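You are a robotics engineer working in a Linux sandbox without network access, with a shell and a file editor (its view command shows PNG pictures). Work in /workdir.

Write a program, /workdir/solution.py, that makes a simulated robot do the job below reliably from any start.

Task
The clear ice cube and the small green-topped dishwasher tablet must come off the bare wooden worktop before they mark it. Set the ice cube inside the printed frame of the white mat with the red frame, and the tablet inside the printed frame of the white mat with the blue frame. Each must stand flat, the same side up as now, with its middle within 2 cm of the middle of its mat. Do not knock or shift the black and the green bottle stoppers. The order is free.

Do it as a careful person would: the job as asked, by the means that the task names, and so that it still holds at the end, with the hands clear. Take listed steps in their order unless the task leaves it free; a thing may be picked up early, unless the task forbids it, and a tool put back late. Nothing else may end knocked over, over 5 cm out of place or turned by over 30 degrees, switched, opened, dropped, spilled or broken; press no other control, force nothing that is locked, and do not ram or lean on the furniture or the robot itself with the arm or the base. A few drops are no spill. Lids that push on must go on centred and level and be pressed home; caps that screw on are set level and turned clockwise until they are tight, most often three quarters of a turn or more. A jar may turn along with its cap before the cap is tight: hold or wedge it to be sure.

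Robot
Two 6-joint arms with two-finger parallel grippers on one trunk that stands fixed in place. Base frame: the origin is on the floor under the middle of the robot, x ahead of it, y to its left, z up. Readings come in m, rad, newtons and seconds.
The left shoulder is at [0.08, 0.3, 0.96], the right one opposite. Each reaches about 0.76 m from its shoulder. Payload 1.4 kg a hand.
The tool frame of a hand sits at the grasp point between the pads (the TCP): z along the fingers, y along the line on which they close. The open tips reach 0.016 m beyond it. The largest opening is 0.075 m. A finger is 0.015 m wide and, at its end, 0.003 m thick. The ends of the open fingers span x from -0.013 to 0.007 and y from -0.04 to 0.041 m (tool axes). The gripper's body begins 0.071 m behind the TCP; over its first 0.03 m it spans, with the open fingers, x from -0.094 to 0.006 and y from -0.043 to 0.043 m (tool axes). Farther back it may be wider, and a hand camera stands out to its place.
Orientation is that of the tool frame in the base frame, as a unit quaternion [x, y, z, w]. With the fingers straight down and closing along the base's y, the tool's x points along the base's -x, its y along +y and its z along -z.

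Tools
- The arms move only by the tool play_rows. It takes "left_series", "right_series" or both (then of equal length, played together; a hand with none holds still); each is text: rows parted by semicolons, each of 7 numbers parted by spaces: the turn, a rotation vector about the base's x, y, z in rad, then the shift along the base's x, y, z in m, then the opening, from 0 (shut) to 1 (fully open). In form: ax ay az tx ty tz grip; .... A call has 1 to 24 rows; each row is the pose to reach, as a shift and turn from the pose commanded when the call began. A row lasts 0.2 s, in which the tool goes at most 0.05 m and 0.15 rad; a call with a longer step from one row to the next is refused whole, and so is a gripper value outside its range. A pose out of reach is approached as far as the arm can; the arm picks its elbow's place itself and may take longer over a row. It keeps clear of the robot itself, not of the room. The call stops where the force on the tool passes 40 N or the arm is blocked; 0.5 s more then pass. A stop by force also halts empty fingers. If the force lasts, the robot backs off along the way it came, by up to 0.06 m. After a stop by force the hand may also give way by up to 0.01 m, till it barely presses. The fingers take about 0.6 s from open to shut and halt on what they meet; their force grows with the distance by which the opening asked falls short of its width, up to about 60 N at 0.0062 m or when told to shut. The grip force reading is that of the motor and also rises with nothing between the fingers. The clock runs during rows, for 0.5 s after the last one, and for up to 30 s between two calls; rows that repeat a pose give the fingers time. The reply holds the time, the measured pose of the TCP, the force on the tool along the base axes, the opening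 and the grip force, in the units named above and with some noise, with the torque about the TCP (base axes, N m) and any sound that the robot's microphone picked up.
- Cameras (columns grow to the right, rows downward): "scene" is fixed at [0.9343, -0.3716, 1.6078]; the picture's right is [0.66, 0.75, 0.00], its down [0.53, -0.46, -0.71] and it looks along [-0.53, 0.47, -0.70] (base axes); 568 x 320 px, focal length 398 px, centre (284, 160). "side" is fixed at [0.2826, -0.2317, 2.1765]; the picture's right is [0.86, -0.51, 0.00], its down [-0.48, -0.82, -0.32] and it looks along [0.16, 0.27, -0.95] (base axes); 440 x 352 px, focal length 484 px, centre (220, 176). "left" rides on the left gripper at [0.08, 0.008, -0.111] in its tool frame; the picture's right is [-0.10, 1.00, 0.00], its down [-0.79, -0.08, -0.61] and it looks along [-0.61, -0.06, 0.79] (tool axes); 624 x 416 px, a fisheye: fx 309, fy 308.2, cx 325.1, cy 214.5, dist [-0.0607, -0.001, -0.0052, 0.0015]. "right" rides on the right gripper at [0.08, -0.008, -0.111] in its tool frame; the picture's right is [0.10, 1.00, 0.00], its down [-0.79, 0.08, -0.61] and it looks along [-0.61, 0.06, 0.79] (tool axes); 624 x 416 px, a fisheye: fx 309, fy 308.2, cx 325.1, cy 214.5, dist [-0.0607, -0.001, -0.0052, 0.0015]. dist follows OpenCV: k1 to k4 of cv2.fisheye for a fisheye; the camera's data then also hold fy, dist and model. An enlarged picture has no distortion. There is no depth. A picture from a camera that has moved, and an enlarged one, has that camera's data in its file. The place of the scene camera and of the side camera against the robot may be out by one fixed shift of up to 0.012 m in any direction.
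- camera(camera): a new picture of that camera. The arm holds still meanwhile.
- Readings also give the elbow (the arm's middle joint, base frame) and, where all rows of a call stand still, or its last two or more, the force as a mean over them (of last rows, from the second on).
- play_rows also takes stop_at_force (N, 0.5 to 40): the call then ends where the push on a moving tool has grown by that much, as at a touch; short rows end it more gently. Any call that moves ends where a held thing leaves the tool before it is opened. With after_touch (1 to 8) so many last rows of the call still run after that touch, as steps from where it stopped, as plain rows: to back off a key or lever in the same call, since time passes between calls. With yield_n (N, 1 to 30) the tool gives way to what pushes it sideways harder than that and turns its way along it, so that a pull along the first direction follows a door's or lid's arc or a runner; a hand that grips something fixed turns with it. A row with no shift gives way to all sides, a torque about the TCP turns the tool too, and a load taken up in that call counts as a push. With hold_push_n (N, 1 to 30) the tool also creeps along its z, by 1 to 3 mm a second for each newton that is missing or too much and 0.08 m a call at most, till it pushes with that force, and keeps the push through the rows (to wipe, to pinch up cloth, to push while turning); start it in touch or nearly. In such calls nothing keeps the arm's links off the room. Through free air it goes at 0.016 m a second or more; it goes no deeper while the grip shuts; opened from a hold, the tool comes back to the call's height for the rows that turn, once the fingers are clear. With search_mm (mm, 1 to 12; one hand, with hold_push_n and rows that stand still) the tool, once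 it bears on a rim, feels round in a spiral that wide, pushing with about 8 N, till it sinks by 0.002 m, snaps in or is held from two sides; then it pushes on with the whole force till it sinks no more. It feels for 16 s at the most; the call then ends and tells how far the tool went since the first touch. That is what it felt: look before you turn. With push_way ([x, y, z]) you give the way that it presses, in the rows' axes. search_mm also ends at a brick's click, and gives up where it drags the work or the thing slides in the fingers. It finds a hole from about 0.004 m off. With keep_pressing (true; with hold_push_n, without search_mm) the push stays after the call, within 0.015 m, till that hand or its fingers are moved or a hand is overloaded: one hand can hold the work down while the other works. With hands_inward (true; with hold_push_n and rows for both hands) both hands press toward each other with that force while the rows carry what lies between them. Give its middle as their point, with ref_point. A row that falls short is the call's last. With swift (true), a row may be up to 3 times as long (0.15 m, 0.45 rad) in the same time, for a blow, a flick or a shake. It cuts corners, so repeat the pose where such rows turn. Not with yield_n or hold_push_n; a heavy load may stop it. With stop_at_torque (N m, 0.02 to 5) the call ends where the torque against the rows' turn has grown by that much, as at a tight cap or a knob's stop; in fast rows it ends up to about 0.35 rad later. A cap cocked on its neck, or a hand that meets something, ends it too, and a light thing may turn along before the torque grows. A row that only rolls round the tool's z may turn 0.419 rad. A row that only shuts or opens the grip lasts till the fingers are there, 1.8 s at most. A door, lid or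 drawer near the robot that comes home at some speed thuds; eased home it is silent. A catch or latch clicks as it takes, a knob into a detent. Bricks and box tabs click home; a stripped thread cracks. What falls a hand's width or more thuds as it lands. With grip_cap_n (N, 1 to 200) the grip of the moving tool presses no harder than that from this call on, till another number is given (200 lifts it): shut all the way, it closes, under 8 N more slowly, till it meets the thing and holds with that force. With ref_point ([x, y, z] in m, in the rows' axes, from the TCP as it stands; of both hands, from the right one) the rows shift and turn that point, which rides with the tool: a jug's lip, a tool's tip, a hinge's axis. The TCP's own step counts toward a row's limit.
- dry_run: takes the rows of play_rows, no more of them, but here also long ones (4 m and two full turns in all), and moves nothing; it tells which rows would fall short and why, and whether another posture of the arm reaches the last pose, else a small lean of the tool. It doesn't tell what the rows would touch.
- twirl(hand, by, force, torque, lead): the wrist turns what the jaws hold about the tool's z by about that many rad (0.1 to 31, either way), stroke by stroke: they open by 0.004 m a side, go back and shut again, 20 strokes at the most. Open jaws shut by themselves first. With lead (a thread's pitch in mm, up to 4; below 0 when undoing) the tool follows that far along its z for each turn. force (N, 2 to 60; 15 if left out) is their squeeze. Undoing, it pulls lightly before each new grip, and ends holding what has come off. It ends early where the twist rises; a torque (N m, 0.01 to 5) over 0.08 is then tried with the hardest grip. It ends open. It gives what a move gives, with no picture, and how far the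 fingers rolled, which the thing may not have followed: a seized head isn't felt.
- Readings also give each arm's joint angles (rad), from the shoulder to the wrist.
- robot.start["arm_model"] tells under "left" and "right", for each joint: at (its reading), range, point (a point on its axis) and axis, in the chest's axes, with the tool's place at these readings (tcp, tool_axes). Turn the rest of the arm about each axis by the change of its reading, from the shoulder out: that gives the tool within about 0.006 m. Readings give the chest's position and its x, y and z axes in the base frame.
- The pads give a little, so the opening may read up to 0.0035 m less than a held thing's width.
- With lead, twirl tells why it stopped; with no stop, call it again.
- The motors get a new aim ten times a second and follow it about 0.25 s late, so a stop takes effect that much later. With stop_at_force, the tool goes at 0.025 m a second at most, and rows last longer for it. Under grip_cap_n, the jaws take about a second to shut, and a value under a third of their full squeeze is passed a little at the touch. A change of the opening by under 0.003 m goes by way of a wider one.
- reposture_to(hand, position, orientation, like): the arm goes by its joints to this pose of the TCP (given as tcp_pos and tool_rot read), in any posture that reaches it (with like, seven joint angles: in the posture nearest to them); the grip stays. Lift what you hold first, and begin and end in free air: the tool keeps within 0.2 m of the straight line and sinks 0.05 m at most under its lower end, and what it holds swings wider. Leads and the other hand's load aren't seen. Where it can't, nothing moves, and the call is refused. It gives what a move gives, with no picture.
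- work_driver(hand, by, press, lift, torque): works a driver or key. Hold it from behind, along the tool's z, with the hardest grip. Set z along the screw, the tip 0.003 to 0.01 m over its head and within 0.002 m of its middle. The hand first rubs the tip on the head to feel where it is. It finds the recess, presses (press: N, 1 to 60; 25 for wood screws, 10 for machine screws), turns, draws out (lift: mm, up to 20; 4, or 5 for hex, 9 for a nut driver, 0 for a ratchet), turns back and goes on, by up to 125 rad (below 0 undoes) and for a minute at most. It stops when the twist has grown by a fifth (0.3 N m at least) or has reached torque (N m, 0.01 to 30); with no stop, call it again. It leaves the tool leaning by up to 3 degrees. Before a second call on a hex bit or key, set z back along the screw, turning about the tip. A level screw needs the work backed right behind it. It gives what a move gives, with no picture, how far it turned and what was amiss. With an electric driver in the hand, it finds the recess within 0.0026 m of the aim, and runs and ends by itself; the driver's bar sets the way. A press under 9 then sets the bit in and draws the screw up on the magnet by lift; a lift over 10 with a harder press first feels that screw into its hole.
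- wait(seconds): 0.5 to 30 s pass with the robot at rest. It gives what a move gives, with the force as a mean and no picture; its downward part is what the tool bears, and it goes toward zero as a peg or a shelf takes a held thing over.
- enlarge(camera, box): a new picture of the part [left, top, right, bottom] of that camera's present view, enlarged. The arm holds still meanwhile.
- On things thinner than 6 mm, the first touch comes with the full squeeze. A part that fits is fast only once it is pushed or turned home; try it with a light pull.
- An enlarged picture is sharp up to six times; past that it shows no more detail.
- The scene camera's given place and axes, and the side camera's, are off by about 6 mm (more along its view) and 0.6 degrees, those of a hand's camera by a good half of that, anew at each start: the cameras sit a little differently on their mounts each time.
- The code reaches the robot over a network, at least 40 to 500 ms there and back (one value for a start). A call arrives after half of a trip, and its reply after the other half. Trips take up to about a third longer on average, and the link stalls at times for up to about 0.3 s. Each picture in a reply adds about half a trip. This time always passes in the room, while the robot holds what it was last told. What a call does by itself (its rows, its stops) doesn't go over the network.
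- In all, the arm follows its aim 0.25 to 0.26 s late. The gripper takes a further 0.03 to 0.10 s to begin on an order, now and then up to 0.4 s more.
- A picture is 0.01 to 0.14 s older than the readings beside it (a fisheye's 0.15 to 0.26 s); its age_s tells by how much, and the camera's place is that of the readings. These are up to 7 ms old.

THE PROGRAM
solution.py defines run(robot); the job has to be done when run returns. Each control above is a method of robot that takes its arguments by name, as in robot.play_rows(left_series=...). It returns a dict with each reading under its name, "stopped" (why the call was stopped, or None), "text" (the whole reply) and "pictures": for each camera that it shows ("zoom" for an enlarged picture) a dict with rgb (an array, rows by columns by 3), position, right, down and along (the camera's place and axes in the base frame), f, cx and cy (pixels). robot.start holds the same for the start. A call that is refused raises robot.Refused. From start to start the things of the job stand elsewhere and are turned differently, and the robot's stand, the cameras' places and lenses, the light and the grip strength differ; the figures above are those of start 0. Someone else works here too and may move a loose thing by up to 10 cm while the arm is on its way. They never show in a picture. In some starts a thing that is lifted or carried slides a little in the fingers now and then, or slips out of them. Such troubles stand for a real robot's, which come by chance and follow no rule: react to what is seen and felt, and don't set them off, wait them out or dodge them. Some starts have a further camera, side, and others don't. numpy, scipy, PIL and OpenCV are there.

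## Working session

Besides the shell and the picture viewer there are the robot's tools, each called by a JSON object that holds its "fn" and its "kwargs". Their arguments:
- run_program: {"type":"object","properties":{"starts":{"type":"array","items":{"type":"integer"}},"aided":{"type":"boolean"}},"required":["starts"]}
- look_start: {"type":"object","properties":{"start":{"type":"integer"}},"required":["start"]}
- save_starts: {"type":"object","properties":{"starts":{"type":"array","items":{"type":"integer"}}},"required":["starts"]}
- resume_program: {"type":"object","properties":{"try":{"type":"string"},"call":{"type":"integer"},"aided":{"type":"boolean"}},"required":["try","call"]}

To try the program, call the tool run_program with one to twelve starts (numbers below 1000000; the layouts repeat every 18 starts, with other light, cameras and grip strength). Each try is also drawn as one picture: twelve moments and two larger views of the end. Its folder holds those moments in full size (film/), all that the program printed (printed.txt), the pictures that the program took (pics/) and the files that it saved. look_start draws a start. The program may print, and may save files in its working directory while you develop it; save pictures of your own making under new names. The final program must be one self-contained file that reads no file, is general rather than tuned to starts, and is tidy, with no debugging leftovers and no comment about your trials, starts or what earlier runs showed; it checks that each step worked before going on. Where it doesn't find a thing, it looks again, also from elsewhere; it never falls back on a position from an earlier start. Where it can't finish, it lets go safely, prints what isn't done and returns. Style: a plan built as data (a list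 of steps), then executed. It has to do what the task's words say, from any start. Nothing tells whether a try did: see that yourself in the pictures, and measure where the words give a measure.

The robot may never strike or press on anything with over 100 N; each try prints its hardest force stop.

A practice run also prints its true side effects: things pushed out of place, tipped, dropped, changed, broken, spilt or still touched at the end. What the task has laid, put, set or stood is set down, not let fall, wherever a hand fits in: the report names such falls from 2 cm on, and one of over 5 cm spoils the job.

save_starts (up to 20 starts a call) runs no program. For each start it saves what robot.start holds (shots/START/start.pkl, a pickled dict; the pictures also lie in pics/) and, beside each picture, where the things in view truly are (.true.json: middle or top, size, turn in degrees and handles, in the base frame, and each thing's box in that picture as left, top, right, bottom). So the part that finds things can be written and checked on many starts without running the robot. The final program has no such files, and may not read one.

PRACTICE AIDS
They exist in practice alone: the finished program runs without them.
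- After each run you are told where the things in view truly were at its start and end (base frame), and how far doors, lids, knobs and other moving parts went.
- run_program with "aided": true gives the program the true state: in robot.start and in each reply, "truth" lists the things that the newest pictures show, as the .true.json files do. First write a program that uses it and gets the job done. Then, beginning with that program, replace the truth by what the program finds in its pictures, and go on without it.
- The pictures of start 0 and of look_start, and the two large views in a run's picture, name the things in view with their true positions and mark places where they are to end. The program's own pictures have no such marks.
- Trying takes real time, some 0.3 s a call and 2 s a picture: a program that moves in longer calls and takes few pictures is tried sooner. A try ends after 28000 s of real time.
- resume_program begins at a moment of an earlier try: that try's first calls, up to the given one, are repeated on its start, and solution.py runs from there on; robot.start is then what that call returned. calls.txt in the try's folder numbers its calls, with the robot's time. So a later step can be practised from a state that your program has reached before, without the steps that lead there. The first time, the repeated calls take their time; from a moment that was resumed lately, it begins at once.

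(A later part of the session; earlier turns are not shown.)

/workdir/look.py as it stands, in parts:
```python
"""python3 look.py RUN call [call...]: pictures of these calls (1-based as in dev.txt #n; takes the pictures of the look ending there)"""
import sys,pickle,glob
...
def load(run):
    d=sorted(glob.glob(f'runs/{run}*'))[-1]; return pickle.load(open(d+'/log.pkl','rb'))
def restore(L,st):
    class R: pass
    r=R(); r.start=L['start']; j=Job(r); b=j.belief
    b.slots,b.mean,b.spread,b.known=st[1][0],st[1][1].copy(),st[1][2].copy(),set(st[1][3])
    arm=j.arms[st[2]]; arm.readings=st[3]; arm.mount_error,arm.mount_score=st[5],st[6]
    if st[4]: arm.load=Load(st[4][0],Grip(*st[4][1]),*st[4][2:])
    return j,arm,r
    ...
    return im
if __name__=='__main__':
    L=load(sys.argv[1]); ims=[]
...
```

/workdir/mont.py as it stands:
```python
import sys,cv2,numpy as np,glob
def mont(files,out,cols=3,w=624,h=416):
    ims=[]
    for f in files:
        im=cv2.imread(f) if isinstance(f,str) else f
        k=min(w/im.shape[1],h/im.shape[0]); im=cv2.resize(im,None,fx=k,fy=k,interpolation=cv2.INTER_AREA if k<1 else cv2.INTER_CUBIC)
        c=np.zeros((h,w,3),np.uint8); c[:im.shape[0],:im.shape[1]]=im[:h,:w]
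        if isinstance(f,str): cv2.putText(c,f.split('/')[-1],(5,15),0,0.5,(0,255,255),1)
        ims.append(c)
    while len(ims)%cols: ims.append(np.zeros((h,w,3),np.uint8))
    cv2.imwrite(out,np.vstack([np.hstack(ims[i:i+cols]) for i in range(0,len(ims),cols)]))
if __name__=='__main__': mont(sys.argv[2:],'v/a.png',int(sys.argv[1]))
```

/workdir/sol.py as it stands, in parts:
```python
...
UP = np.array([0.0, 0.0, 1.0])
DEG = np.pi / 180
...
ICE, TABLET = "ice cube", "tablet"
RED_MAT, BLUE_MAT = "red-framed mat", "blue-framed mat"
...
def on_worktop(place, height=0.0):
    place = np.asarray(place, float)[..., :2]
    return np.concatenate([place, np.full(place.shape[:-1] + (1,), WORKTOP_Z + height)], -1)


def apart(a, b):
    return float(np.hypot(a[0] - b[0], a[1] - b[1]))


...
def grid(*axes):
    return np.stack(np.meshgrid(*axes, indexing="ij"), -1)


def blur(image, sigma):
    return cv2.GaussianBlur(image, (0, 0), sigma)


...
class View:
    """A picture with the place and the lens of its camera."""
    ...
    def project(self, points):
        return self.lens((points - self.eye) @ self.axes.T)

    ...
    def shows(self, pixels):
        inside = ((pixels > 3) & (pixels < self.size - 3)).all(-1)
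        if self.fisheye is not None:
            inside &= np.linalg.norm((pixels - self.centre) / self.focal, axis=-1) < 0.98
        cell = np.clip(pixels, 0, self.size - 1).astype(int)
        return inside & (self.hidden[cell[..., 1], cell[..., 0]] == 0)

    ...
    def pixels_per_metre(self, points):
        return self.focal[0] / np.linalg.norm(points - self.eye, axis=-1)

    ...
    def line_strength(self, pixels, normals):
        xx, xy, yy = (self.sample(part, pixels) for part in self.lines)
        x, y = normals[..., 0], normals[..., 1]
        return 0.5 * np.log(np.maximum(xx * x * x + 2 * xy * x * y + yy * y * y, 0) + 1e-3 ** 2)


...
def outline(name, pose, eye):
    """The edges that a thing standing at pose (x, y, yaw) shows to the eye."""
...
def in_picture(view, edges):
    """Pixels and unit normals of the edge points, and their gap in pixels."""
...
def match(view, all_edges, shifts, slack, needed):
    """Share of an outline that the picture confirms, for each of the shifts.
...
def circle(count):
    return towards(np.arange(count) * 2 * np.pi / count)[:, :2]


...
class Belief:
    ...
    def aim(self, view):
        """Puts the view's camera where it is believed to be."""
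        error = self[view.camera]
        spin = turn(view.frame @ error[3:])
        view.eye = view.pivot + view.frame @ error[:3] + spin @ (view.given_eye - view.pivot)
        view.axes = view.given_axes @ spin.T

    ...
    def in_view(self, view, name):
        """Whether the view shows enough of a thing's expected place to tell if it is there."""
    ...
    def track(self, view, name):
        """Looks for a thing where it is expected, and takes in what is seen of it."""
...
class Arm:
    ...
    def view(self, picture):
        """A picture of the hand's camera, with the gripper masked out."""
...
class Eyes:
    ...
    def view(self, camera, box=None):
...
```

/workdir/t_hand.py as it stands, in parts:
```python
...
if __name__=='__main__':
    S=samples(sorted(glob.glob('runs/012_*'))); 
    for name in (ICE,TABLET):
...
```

```bash
cd /workdir && cat > t_onmat.py <<'E'
from look import *
def samples(runs):
    out=[]
    for d in runs:
        L=load(d.split('/')[-1])
        for st in L['states']:
            if st[7] not in ('onmat','revice'): continue
            j,arm,_=restore(L,st); i=st[0]
            n,k,r=L['calls'][i]; n2,k2,r2=L['calls'][i+1]; cam=k['camera']
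            def mk(r):
                p=list(r['pictures'].values())[0]
                if cam in j.arms: return arm.view(p)
                v=View(p,cam); j.belief.aim(v); return v
            tr={t['name']:t for c in L['calls'][:i+2] for t in c[2].get('truth') or []}
            out.append(dict(d=d,i=i+1,j=j,cam=cam,native=mk(r),view=mk(r2),truth=tr))
    return out
if __name__=='__main__':
    S=samples(sorted(glob.glob('runs/012_*'))); ims=[]
    print(len(S),list(S[0]['truth']))
    for s in S:
        v=s['view']; c=v.project(on_worktop(s['j'].belief[ICE],0.012)); r=0.045*v.pixels_per_metre(on_worktop(s['j'].belief[ICE]))
        M=np.float32([[100/r,0,100-c[0]*100/r],[0,100/r,100-c[1]*100/r]])
        im=cv2.warpAffine(np.uint8(v.rgb[...,::-1]),M,(200,200),flags=cv2.INTER_AREA)
        cv2.putText(im,f"{s['d'].split('start')[1]}/{s['i']} {s['cam']}",(2,12),0,0.45,(0,255,255),1); ims.append(im)
    mont(ims,'v/a.png',8,200,200)
E
python3 t_onmat.py
```

```text
35 ['ice cube', 'beer mat', 'dishwasher tablet', 'bottle stopper', 'top left service counter drawer', 'second left service counter drawer', 'spray bottle', 'spray bottle trigger', 'paper bag']
```

View /workdir/v/a.png

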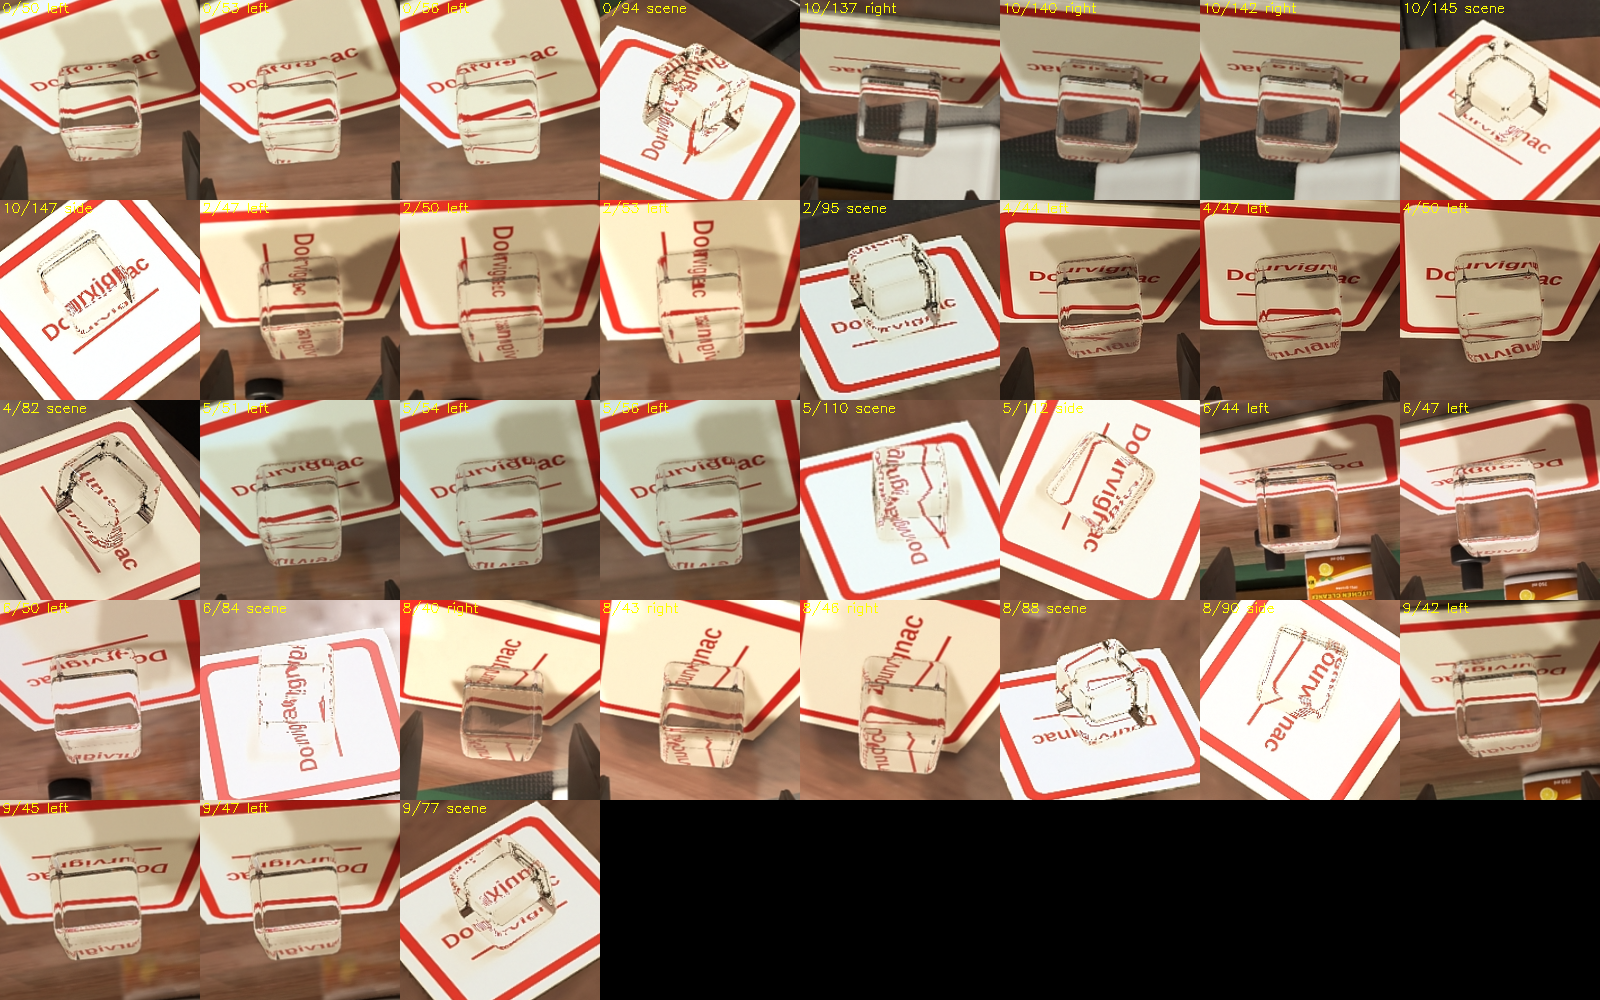

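```bash
cd /workdir && cat > t_onmat2.py <<'E'
from t_onmat import *
S=samples(sorted(glob.glob('runs/012_*'))); ims=[]
for s in S:
    v=s['view']; c=v.project(on_worktop(s['j'].belief[ICE],0.012)); r=0.045*v.pixels_per_metre(on_worktop(s['j'].belief[ICE]))
    M=np.float32([[100/r,0,100-c[0]*100/r],[0,100/r,100-c[1]*100/r]])
    l=np.log(v.rgb[...,0]+12); fine=blur(l,0.7)-blur(l,1.8)
    im=cv2.warpAffine(np.uint8(np.clip(128+fine*2500,0,255)),M,(200,200),flags=cv2.INTER_AREA); im=cv2.cvtColor(im,cv2.COLOR_GRAY2BGR)
    for e in outline(ICE,s['j'].belief[ICE],v.eye):
        for q in v.project(e.points)[::3]: q=M@np.r_[q,1]; cv2.circle(im,(int(q[0]),int(q[1])),1,(255,0,255),-1)
    cv2.putText(im,f"{s['d'].split('start')[1]}/{s['i']} {s['cam']}",(2,12),0,0.45,(0,255,255),1); ims.append(im)
mont(ims,'v/a.png',8,200,200)
E
python3 t_onmat2.py
```

```text
(no output)
```

View /workdir/v/a.png

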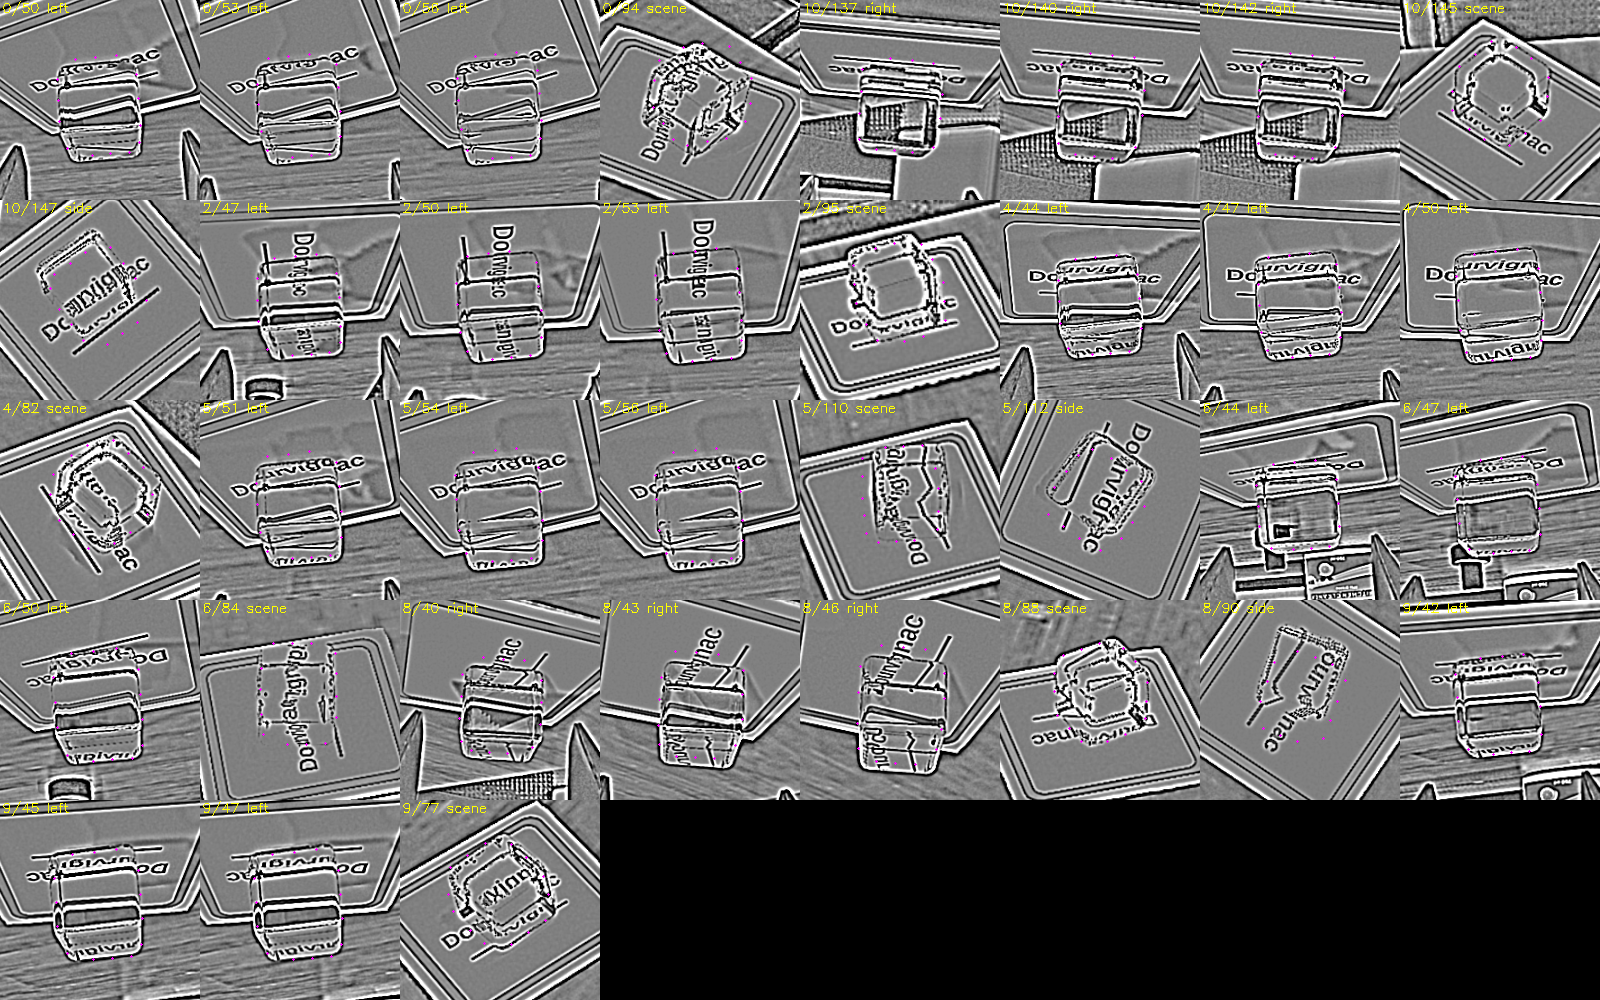

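```bash
cd /workdir && cat > t_onmat3.py <<'E'
from t_onmat import *
np.set_printoptions(precision=2,suppress=True,linewidth=250)
S=samples(sorted(glob.glob('runs/012_*')))
steps=np.arange(-0.04,0.0401,0.001); shifts=grid(steps,steps,[0.002]).reshape(-1,3)
def variants(v,e):
    _,n,g=in_picture(v,e); px=v.project(e.points+shifts[:,None]); step=np.clip(g,4,9)[:,None]*n
    on=v.line_strength(px,n); o1=v.line_strength(px+step,n); o2=v.line_strength(px+1.6*step,n); cross=v.line_strength(px,n[:,::-1]*[1,-1])
    sh=v.shows(px); out={}
    out['old']=np.tanh((on-np.maximum(o1,o2))/0.8)
    out['relu']=np.maximum(out['old'],0)
    out['min']=np.tanh((on-np.minimum(o1,o2))/0.8)
    out['minrelu']=np.maximum(np.tanh((on-np.minimum(o1,o2)-0.3)/0.5),0)
    out['orient']=np.tanh((on-cross)/0.8)
    out['both']=0.5*(np.maximum(np.tanh((on-np.maximum(o1,o2))/0.5),0)+np.maximum(np.tanh((on-cross-0.2)/0.5),0))
    out['prod']=np.maximum(np.tanh((on-np.maximum(o1,o2))/0.5),0)*np.clip((on-cross+0.2)/0.6,0,1)
    return {k:(x*sh).mean(1) for k,x in out.items()}
R={}
for s in S:
    v=s['view']; t=s['truth']['ice cube']; b=s['j'].belief[ICE]; best=None
    for yaw in b[2]+np.array([-4,0,4])*DEG:
        o=variants(v,outline(ICE,np.r_[b[:2],yaw],v.eye)[0])
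        best=o if best is None else {k:np.maximum(o[k],best[k]) for k in o}
    line=f"{s['d'].split('start')[1]:>2}/{s['i']:3} {s['cam']:5}"
    for k,x in best.items():
        near=np.linalg.norm(shifts[:,:2],axis=1)<0.012; i=np.argmax(np.where(near,x,-9)); far=np.linalg.norm(shifts-shifts[i],axis=1)>0.012
        line+=f" | {k} {x[i]:.2f} {x[far].max():.2f} {shifts[i,0]*1e3:3.0f},{shifts[i,1]*1e3:3.0f}"; R.setdefault((k,s['cam'] in('left','right')),[]).append((x[i],x[far].max()))
    print(line)
for k,x in R.items(): x=np.array(x); print(k,'true min/med',x[:,0].min().round(2),np.median(x[:,0]).round(2),'false max/med',x[:,1].max().round(2),np.median(x[:,1]).round(2),'margin',np.sort(x[:,0]-x[:,1])[:4])
E
python3 t_onmat3.py | cut -c1-230
```

```text
 0/ 50 left  | old 0.90 0.56   1,  0 | relu 0.92 0.67   1,  0 | min 0.97 0.92   1,  1 | minrelu 0.98 0.92   1,  1 | orient 0.70 0.62   0, -1 | both 0.84 0.73   1,  0 | prod 0.86 0.69   1,  0
 0/ 53 left  | old 0.90 0.44   1,  0 | relu 0.92 0.59   1,  0 | min 0.97 0.80   1, -1 | minrelu 0.98 0.81   1, -1 | orient 0.73 0.60   7,  0 | both 0.85 0.67   1,  0 | prod 0.86 0.61   1,  0
 0/ 56 left  | old 0.93 0.44   1, -1 | relu 0.95 0.52   1, -1 | min 0.98 0.67   3,  0 | minrelu 0.98 0.71   3,  0 | orient 0.80 0.64   0, -1 | both 0.89 0.59   1, -1 | prod 0.92 0.50   1, -1
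 0/ 94 scene | old 0.47 0.47   0, -5 | relu 0.63 0.59   0, -5 | min 0.69 0.55   2, -8 | minrelu 0.74 0.65   2, -7 | orient 0.43 0.39   3, -6 | both 0.55 0.55   1, -5 | prod 0.56 0.42   2, -8
10/137 right | old 0.96 0.64   0,  0 | relu 0.96 0.72   0,  0 | min 0.99 0.92   2,  2 | minrelu 1.00 0.95   4,  2 | orient 0.73 0.71   1,  0 | both 0.88 0.78   1,  0 | prod 0.87 0.72   1,  0
10/140 right | old 0.90 0.54   0, -1 | relu 0.91 0.72   0, -1 | min 0.98 0.83   3,  2 | minrelu 0.99 0.81   3,  2 | orient 0.77 0.64   0, -1 | both 0.89 0.70   0, -1 | prod 0.87 0.62   0, -1
10/142 right | old 0.90 0.53   0, -1 | relu 0.92 0.70   0, -1 | min 0.98 0.85   3,  2 | minrelu 0.99 0.82   3,  2 | orient 0.77 0.65   0, -1 | both 0.89 0.70   0, -1 | prod 0.88 0.62   0, -1
10/145 scene | old 0.41 0.41   0,-10 | relu 0.57 0.60   0,-10 | min 0.62 0.60   2,  3 | minrelu 0.71 0.69   0, -9 | orient 0.77 0.55   1, -1 | both 0.64 0.56   0, -2 | prod 0.58 0.51   0,-10
10/147 side  | old 0.75 0.53   3,  5 | relu 0.81 0.60   3,  5 | min 0.86 0.72   4,  6 | minrelu 0.89 0.71   4,  6 | orient 0.63 0.54   2,  6 | both 0.75 0.63   3,  5 | prod 0.78 0.54   3,  4
 2/ 47 left  | old 0.91 0.62  -2,  0 | relu 0.94 0.71  -1,  1 | min 0.96 0.78  -2,  0 | minrelu 0.95 0.79  -2,  1 | orient 0.80 0.64  -1,  1 | both 0.88 0.69   0,  1 | prod 0.88 0.61  -1,  1
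 2/ 50 left  | old 0.93 0.60  -2,  1 | relu 0.94 0.68  -2,  1 | min 0.97 0.84  -2,  1 | minrelu 0.96 0.82   0,  0 | orient 0.82 0.67  -2,  1 | both 0.90 0.68  -1,  1 | prod 0.89 0.63  -2,  1
 2/ 53 left  | old 0.92 0.58  -2,  1 | relu 0.93 0.64  -2,  1 | min 0.98 0.77  -3,  0 | minrelu 0.98 0.78  -3,  0 | orient 0.80 0.67  -2,  1 | both 0.89 0.66  -2,  1 | prod 0.88 0.56  -1,  0
 2/ 95 scene | old 0.72 0.53  -2,  1 | relu 0.74 0.63  -3,  0 | min 0.86 0.70  -3,  2 | minrelu 0.86 0.75  -2,  2 | orient 0.58 0.55  -2,  3 | both 0.69 0.61  -2,  2 | prod 0.70 0.58  -3,  1
 4/ 44 left  | old 0.92 0.48  -1,  0 | relu 0.95 0.55  -1,  0 | min 0.97 0.75  -3, -1 | minrelu 0.97 0.74  -3,  0 | orient 0.82 0.57   0,  0 | both 0.89 0.61  -1,  0 | prod 0.93 0.51  -3,  0
 4/ 47 left  | old 0.91 0.51  -4, -1 | relu 0.94 0.62  -3, -1 | min 0.95 0.72  -3, -1 | minrelu 0.95 0.72  -3, -1 | orient 0.77 0.56   1, -1 | both 0.87 0.65  -3, -1 | prod 0.89 0.60  -4,  0
 4/ 50 left  | old 0.88 0.45  -4,  0 | relu 0.92 0.54  -4,  0 | min 0.94 0.73  -4,  0 | minrelu 0.95 0.73  -3,  0 | orient 0.79 0.65  -1, -1 | both 0.87 0.64  -2, -1 | prod 0.87 0.55  -4,  0
 4/ 82 scene | old 0.48 0.49   5,  9 | relu 0.58 0.66   2,  4 | min 0.77 0.71   5,  9 | minrelu 0.77 0.78   5,  4 | orient 0.71 0.56  -2,  3 | both 0.66 0.61   2,  4 | prod 0.59 0.53   5,  8
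 5/ 51 left  | old 0.88 0.43   1,  0 | relu 0.90 0.58   2,  0 | min 0.95 0.70   2, -1 | minrelu 0.97 0.73   2, -1 | orient 0.73 0.59   2,  0 | both 0.85 0.62   2,  0 | prod 0.89 0.55   2,  0
 5/ 54 left  | old 0.86 0.50   4,  0 | relu 0.90 0.59   3,  0 | min 0.93 0.81   6, -1 | minrelu 0.97 0.80   6, -1 | orient 0.73 0.71   3,  0 | both 0.84 0.68   3,  0 | prod 0.86 0.58   3,  0
 5/ 56 left  | old 0.87 0.52   2,  0 | relu 0.90 0.61   3,  0 | min 0.94 0.79   6, -1 | minrelu 0.97 0.78   6, -1 | orient 0.76 0.70   2,  0 | both 0.85 0.68   2,  0 | prod 0.87 0.58   3,  0
 5/110 scene | old 0.63 0.59   5,  7 | relu 0.74 0.65   5,  6 | min 0.79 0.74   4,  6 | minrelu 0.85 0.76   4,  5 | orient 0.79 0.58   5, -1 | both 0.78 0.62   5, -1 | prod 0.71 0.60   4, -2
 5/112 side  | old 0.84 0.55   2, -7 | relu 0.88 0.67   2, -7 | min 0.95 0.69   3, -7 | minrelu 0.95 0.70   3, -7 | orient 0.71 0.48   0, -7 | both 0.80 0.64   1, -7 | prod 0.82 0.57   1, -7
 6/ 44 left  | old 0.71 0.57  -5,  1 | relu 0.77 0.63  -5,  1 | min 0.89 0.86   0, -1 | minrelu 0.88 0.86   0, -1 | orient 0.74 0.75  11, -1 | both 0.79 0.69  -4,  1 | prod 0.70 0.63  -5,  1
 6/ 47 left  | old 0.92 0.52  -5,  0 | relu 0.93 0.59  -5,  1 | min 0.99 0.78  -3, -1 | minrelu 1.00 0.77  -3, -1 | orient 0.72 0.66  -3,  0 | both 0.87 0.67  -5,  0 | prod 0.86 0.54  -6,  0
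 6/ 50 left  | old 0.89 0.50  -5,  1 | relu 0.92 0.61  -6,  1 | min 0.95 0.82  -4, -1 | minrelu 0.97 0.83  -5,  1 | orient 0.76 0.73  -4,  0 | both 0.85 0.70  -5,  1 | prod 0.85 0.59  -4,  1
 6/ 84 scene | old 0.71 0.59   2,  0 | relu 0.80 0.68   2,  0 | min 0.81 0.75   1,  1 | minrelu 0.84 0.76   2,  1 | orient 0.56 0.56   0,  2 | both 0.65 0.65   0, -1 | prod 0.64 0.63   1, -2
 8/ 40 right | old 0.83 0.43   2,  1 | relu 0.85 0.54   2,  1 | min 0.92 0.65   1,  0 | minrelu 0.93 0.72   1,  1 | orient 0.69 0.69   6,  0 | both 0.79 0.65   6,  0 | prod 0.79 0.52   4,  1
 8/ 43 right | old 0.84 0.52   3,  0 | relu 0.86 0.63   3,  0 | min 0.94 0.75   2,  0 | minrelu 0.94 0.77   3,  1 | orient 0.74 0.64   5,  1 | both 0.81 0.67   3,  1 | prod 0.79 0.64   3,  1
 8/ 46 right | old 0.86 0.45   3,  1 | relu 0.89 0.56   3,  1 | min 0.96 0.75   1,  0 | minrelu 0.96 0.75   1,  0 | orient 0.82 0.63   4,  1 | both 0.88 0.63   4,  1 | prod 0.86 0.55   3,  1
 8/ 88 scene | old 0.69 0.35   0, -1 | relu 0.75 0.53   0, -1 | min 0.83 0.60  -1, -1 | minrelu 0.86 0.65  -1, -3 | orient 0.57 0.53   0, -3 | both 0.65 0.55  -1, -3 | prod 0.59 0.47  -1, -3
 8/ 90 side  | old 0.87 0.54  10,  3 | relu 0.90 0.62  10,  3 | min 0.92 0.62   9,  3 | minrelu 0.93 0.66  10,  3 | orient 0.60 0.61  10,  1 | both 0.75 0.58   9,  1 | prod 0.77 0.49  10,  2
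 9/ 42 left  | old 0.94 0.55  -4,  0 | relu 0.94 0.67  -4,  0 | min 0.97 0.70  -4,  0 | minrelu 0.97 0.76  -4,  0 | orient 0.77 0.72   0,  0 | both 0.85 0.68  -7,  1 | prod 0.86 0.56  -2,  1
 9/ 45 left  | old 0.92 0.54  -4,  1 | relu 0.94 0.64  -7,  1 | min 0.95 0.73  -4,  1 | minrelu 0.97 0.74  -7,  1 | orient 0.83 0.71  -2,  0 | both 0.87 0.67  -4,  0 | prod 0.89 0.58  -5,  0
 9/ 47 left  | old 0.92 0.53  -4,  1 | relu 0.94 0.62  -7,  1 | min 0.95 0.72  -8,  1 | minrelu 0.97 0.74  -7,  1 | orient 0.82 0.71  -2,  0 | both 0.87 0.67  -4,  0 | prod 0.89 0.57  -6,  0
 9/ 77 scene | old 0.64 0.49  -2,  0 | relu 0.70 0.61  -2,  0 | min 0.82 0.71  -3, -1 | minrelu 0.84 0.71  -3, -1 | orient 0.75 0.51  -1, -1 | both 0.74 0.60  -2,  0 | prod 0.71 0.56  -2,  0
('old', True) true min/med 0.71 0.9 false max/med 0.64 0.52 margin [0.14 0.29 0.32 0.32]
('relu', True) true min/med 0.77 0.92 false max/med 0.72 0.62 margin [0.13 0.2  0.22 0.23]
('min', True) true min/med 0.89 0.96 false max/med 0.92 0.78 margin [0.03 0.05 0.07 0.12]
('minrelu', True) true min/med 0.88 0.97 false max/med 0.95 0.77 margin [0.02 0.05 0.06 0.14]
('orient', True) true min/med 0.69 0.77 false max/med 0.75 0.66 margin [-0.01  0.    0.02  0.02]
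('both', True) true min/med 0.79 0.87 false max/med 0.78 0.67 margin [0.1  0.1  0.1  0.14]
('prod', True) true min/med 0.7 0.87 false max/med 0.72 0.58 margin [0.07 0.15 0.16 0.17]
('old', False) true min/med 0.41 0.69 false max/med 0.59 0.53 margin [-0.01  0.    0.    0.03]
('relu', False) true min/med 0.57 0.74 false max/med 0.68 0.62 margin [-0.08 -0.03  0.05  0.09]
('min', False) true min/med 0.62 0.82 false max/med 0.75 0.7 margin [0.03 0.05 0.06 0.07]
('minrelu', False) true min/med 0.71 0.85 false max/med 0.78 0.71 margin [-0.    0.02  0.08  0.09]
('orient', False) true min/med 0.43 0.63 false max/med 0.61 0.55 margin [-0.    0.    0.03  0.05]
('both', False) true min/med 0.55 0.69 false max/med 0.65 0.61 margin [0.   0.   0.06 0.07]
('prod', False) true min/med 0.56 0.7 false max/med 0.63 0.54 margin [0.01 0.06 0.07 0.11]
```

```bash
cd /workdir && cat > t_onmat4.py <<'E'
from t_onmat import *
import copy
S=samples(sorted(glob.glob('runs/012_*')))
for s in S:
    line=f"{s['d'].split('start')[1]:>2}/{s['i']:3} {s['cam']:5}"
    tr=[t for c in load(s['d'].split('/')[-1])['calls'][:s['i']+1] for t in c[2].get('truth') or []]
    ice=[t for t in tr if t['name']=='ice cube'][-1]['centre']; mat=min([t for t in tr if t['name']=='beer mat'][-4:],key=lambda t:apart(t['centre'],ice))['centre']
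    rel=np.subtract(ice,mat)[:2]
    for level in (0,0.002):
        b=copy.deepcopy(s['j'].belief); v=copy.copy(s['view'])
        pre=b[ICE][:2]-b[RED_MAT][:2]-rel
        mv=s['native'] if s['cam'] in('left','right') else s['view']; m=b.in_view(mv,RED_MAT) and b.track(mv,RED_MAT)
        v.given_eye=v.given_eye-level*UP; v.pivot=v.pivot-level*UP; b.aim(v)
        iv=b.in_view(v,ICE); ok=b.track(v,ICE); sc=match(v,outline(ICE,b[ICE],v.eye),np.zeros((1,3)),0.6,0.45)[0]
        line+=f" | mat {int(m)} view {int(iv)} ok {int(ok)} {sc:.2f} pre {(pre*1e3).round()} post {((b[ICE][:2]-b[RED_MAT][:2]-rel)*1e3).round()}"
    print(line)
E
python3 t_onmat4.py | cut -c1-230; grep -n "ice" runs/011_start4/dev.txt | cut -c1-200 | sed -n 10,24p
```

```text
 0/ 50 left  | mat 1 view 1 ok 1 0.46 pre [-0. -1.] post [ 2. -0.] | mat 1 view 1 ok 1 0.83 pre [-0. -1.] post [-0. -0.]
 0/ 53 left  | mat 1 view 1 ok 1 0.75 pre [-0. -1.] post [ 3. -0.] | mat 1 view 1 ok 1 0.88 pre [-0. -1.] post [ 0. -0.]
 0/ 56 left  | mat 1 view 1 ok 1 0.81 pre [-0. -1.] post [ 3. -0.] | mat 1 view 1 ok 1 0.91 pre [-0. -1.] post [ 0. -0.]
 0/ 94 scene | mat 1 view 1 ok 0 0.12 pre [-0.  5.] post [-1.  5.] | mat 1 view 1 ok 0 0.13 pre [-0.  5.] post [-1.  5.]
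10/137 right | mat 1 view 1 ok 1 -0.07 pre [-1. -2.] post [11. 10.] | mat 1 view 1 ok 1 0.82 pre [-1. -2.] post [-3. -3.]
10/140 right | mat 1 view 1 ok 0 0.16 pre [-1. -2.] post [-1. -2.] | mat 1 view 1 ok 1 0.75 pre [-1. -2.] post [-3. -3.]
10/142 right | mat 1 view 1 ok 0 0.14 pre [-1. -2.] post [-1. -2.] | mat 1 view 1 ok 1 0.74 pre [-1. -2.] post [-3. -3.]
10/145 scene | mat 1 view 1 ok 0 0.12 pre [-1. -2.] post [-1. -1.] | mat 1 view 1 ok 0 0.07 pre [-1. -2.] post [-1. -1.]
10/147 side  | mat 1 view 1 ok 1 0.65 pre [-1. -2.] post [-2. -1.] | mat 1 view 1 ok 1 0.61 pre [-1. -2.] post [-2. -2.]
 2/ 47 left  | mat 1 view 1 ok 1 0.38 pre [1. 0.] post [1. 1.] | mat 1 view 1 ok 1 0.83 pre [1. 0.] post [0. 1.]
 2/ 50 left  | mat 1 view 1 ok 1 0.58 pre [1. 0.] post [2. 1.] | mat 1 view 1 ok 1 0.86 pre [1. 0.] post [-0.  1.]
 2/ 53 left  | mat 1 view 1 ok 1 0.62 pre [1. 0.] post [2. 1.] | mat 1 view 1 ok 1 0.83 pre [1. 0.] post [-1.  1.]
 2/ 95 scene | mat 1 view 1 ok 1 0.61 pre [ 3. -4.] post [1. 1.] | mat 1 view 1 ok 1 0.66 pre [ 3. -4.] post [-0. -1.]
 4/ 44 left  | mat 1 view 1 ok 1 0.54 pre [ 3. -2.] post [ 3. -0.] | mat 1 view 1 ok 1 0.89 pre [ 3. -2.] post [-1.  0.]
 4/ 47 left  | mat 1 view 1 ok 1 0.70 pre [ 3. -2.] post [2. 0.] | mat 1 view 1 ok 1 0.89 pre [ 3. -2.] post [-1.  0.]
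 4/ 50 left  | mat 1 view 1 ok 1 0.75 pre [ 3. -2.] post [1. 0.] | mat 1 view 1 ok 1 0.86 pre [ 3. -2.] post [-1.  0.]
 4/ 82 scene | mat 1 view 1 ok 0 -0.10 pre [ 1. -3.] post [ 1. -2.] | mat 1 view 1 ok 0 -0.14 pre [ 1. -3.] post [ 1. -2.]
 5/ 51 left  | mat 1 view 1 ok 1 0.63 pre [-1.  0.] post [ 3. -0.] | mat 1 view 1 ok 1 0.81 pre [-1.  0.] post [0. 0.]
 5/ 54 left  | mat 1 view 1 ok 1 0.74 pre [-1.  0.] post [ 3. -0.] | mat 1 view 1 ok 1 0.82 pre [-1.  0.] post [-0.  0.]
 5/ 56 left  | mat 1 view 1 ok 1 0.74 pre [-1.  0.] post [ 3. -0.] | mat 1 view 1 ok 1 0.82 pre [-1.  0.] post [0. 0.]
 5/110 scene | mat 1 view 1 ok 1 0.41 pre [-2. -2.] post [0. 6.] | mat 1 view 1 ok 1 0.51 pre [-2. -2.] post [-1. -0.]
 5/112 side  | mat 1 view 1 ok 1 0.83 pre [-2. -2.] post [ 0. -0.] | mat 1 view 1 ok 1 0.83 pre [-2. -2.] post [-0. -0.]
 6/ 44 left  | mat 1 view 1 ok 0 0.36 pre [ 1. -0.] post [ 1. -0.] | mat 1 view 1 ok 1 0.65 pre [ 1. -0.] post [-2.  1.]
 6/ 47 left  | mat 1 view 1 ok 0 0.33 pre [ 1. -0.] post [ 1. -0.] | mat 1 view 1 ok 1 0.83 pre [ 1. -0.] post [-2.  1.]
 6/ 50 left  | mat 1 view 1 ok 1 0.53 pre [ 1. -0.] post [1. 0.] | mat 1 view 1 ok 1 0.81 pre [ 1. -0.] post [-3.  1.]
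 6/ 84 scene | mat 1 view 1 ok 1 0.58 pre [-1. -2.] post [-1. -3.] | mat 1 view 1 ok 1 0.63 pre [-1. -2.] post [-1. -2.]
 8/ 40 right | mat 1 view 1 ok 0 0.30 pre [-1. -1.] post [-0. -0.] | mat 1 view 1 ok 1 0.83 pre [-1. -1.] post [-0. -0.]
 8/ 43 right | mat 1 view 1 ok 1 0.36 pre [-1. -1.] post [ 2. -1.] | mat 1 view 1 ok 1 0.83 pre [-1. -1.] post [-0. -0.]
 8/ 46 right | mat 1 view 1 ok 1 0.71 pre [-1. -1.] post [ 3. -0.] | mat 1 view 1 ok 1 0.85 pre [-1. -1.] post [-0. -0.]
 8/ 88 scene | mat 1 view 1 ok 1 0.66 pre [1. 1.] post [1. 2.] | mat 1 view 1 ok 1 0.69 pre [1. 1.] post [0. 0.]
 8/ 90 side  | mat 1 view 1 ok 1 0.85 pre [1. 1.] post [ 0. -0.] | mat 1 view 1 ok 1 0.85 pre [1. 1.] post [-0. -0.]
 9/ 42 left  | mat 1 view 1 ok 1 0.41 pre [2. 0.] post [3. 0.] | mat 1 view 1 ok 1 0.86 pre [2. 0.] post [-0.  1.]
 9/ 45 left  | mat 1 view 1 ok 1 0.75 pre [2. 0.] post [3. 0.] | mat 1 view 1 ok 1 0.89 pre [2. 0.] post [-0.  1.]
 9/ 47 left  | mat 1 view 1 ok 1 0.75 pre [2. 0.] post [4. 0.] | mat 1 view 1 ok 1 0.89 pre [2. 0.] post [-1.  1.]
 9/ 77 scene | mat 1 view 1 ok 1 0.62 pre [ 3. -0.] post [ 1. -0.] | mat 1 view 1 ok 1 0.60 pre [ 3. -0.] post [0. 1.]
41:inspect ['left', 'ice cube', '']
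44:    look e=[0.6 2.5 0.6][0.3 1.4 -0.1] #50: tablt 0.95 [1.4 -5.2]-1; red-t 0.51 [-1.9 -7.7]-0; bluet 0.74 [1.9 -5.4]1; stop1 0.97 [2.8 -1.4]; ice e 0.56 [1.0 2.6]-1
94:review ['ice cube']
96:    look e=[2.3 -9.8 0.2][-0.9 1.1 -1.0] #92: red-t 0.92 [-2.4 -6.7]-0; ice e!REJ -0.13 [1.0 3.3]-1; ice c MISSED; red-t 0.89 [-2.3 -6.7]-0; stop1 0.93 [2.5 -2.0]; stop2 0.78 [4.5 0.8]; ice e!REJ 0
98:    look e=[2.7 -10.9 0.3][-1.1 1.0 -1.0] #99: red-t 0.92 [-2.1 -5.9]0; stop1 0.96 [2.5 -1.7]; stop2 0.83 [4.4 0.5]; ice e!REJ 0.19 [1.3 3.9]-1; ice c MISSED
100:    look e=[1.1 -8.0 2.0][-1.1 1.0 -0.8] #107: red-t 0.87 [0.5 -6.0]-0; stop1 0.97 [4.3 -2.6]; stop2 0.88 [6.8 -1.0]; ice e!REJ 0.11 [3.8 3.7]-1; ice c MISSED
102:    look e=[-0.7 -10.2 3.9][-0.8 0.7 -0.8] #115: red-t 0.81 [2.7 -5.2]-0; bluet!REJ 0.03 [3.1 -4.7]-0; blue- MISSED; stop1 0.94 [5.7 -2.4]; ice e!REJ -0.03 [5.8 4.3]-1; ice c MISSED
104:    look e=[-0.7 -7.8 4.7][-0.9 0.8 -0.8] #123: red-t 0.88 [3.5 -5.1]-0; bluet!REJ 0.16 [3.5 -4.8]-0; blue- MISSED; stop1 0.96 [6.4 -2.6]; stop2 0.86 [9.8 -1.7]; ice e!REJ 0.21 [6.8 4.4]-1; ice c 
105:SETBACK the hand's camera doesn't show the ice cube
132:review ['ice cube']
133:SETBACK the ice cube is not on the red-framed mat
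159:review ['ice cube']
160:SETBACK the ice cube is not on the red-framed mat
186:review ['ice cube']
187:SETBACK the ice cube is not on the red-framed mat
```

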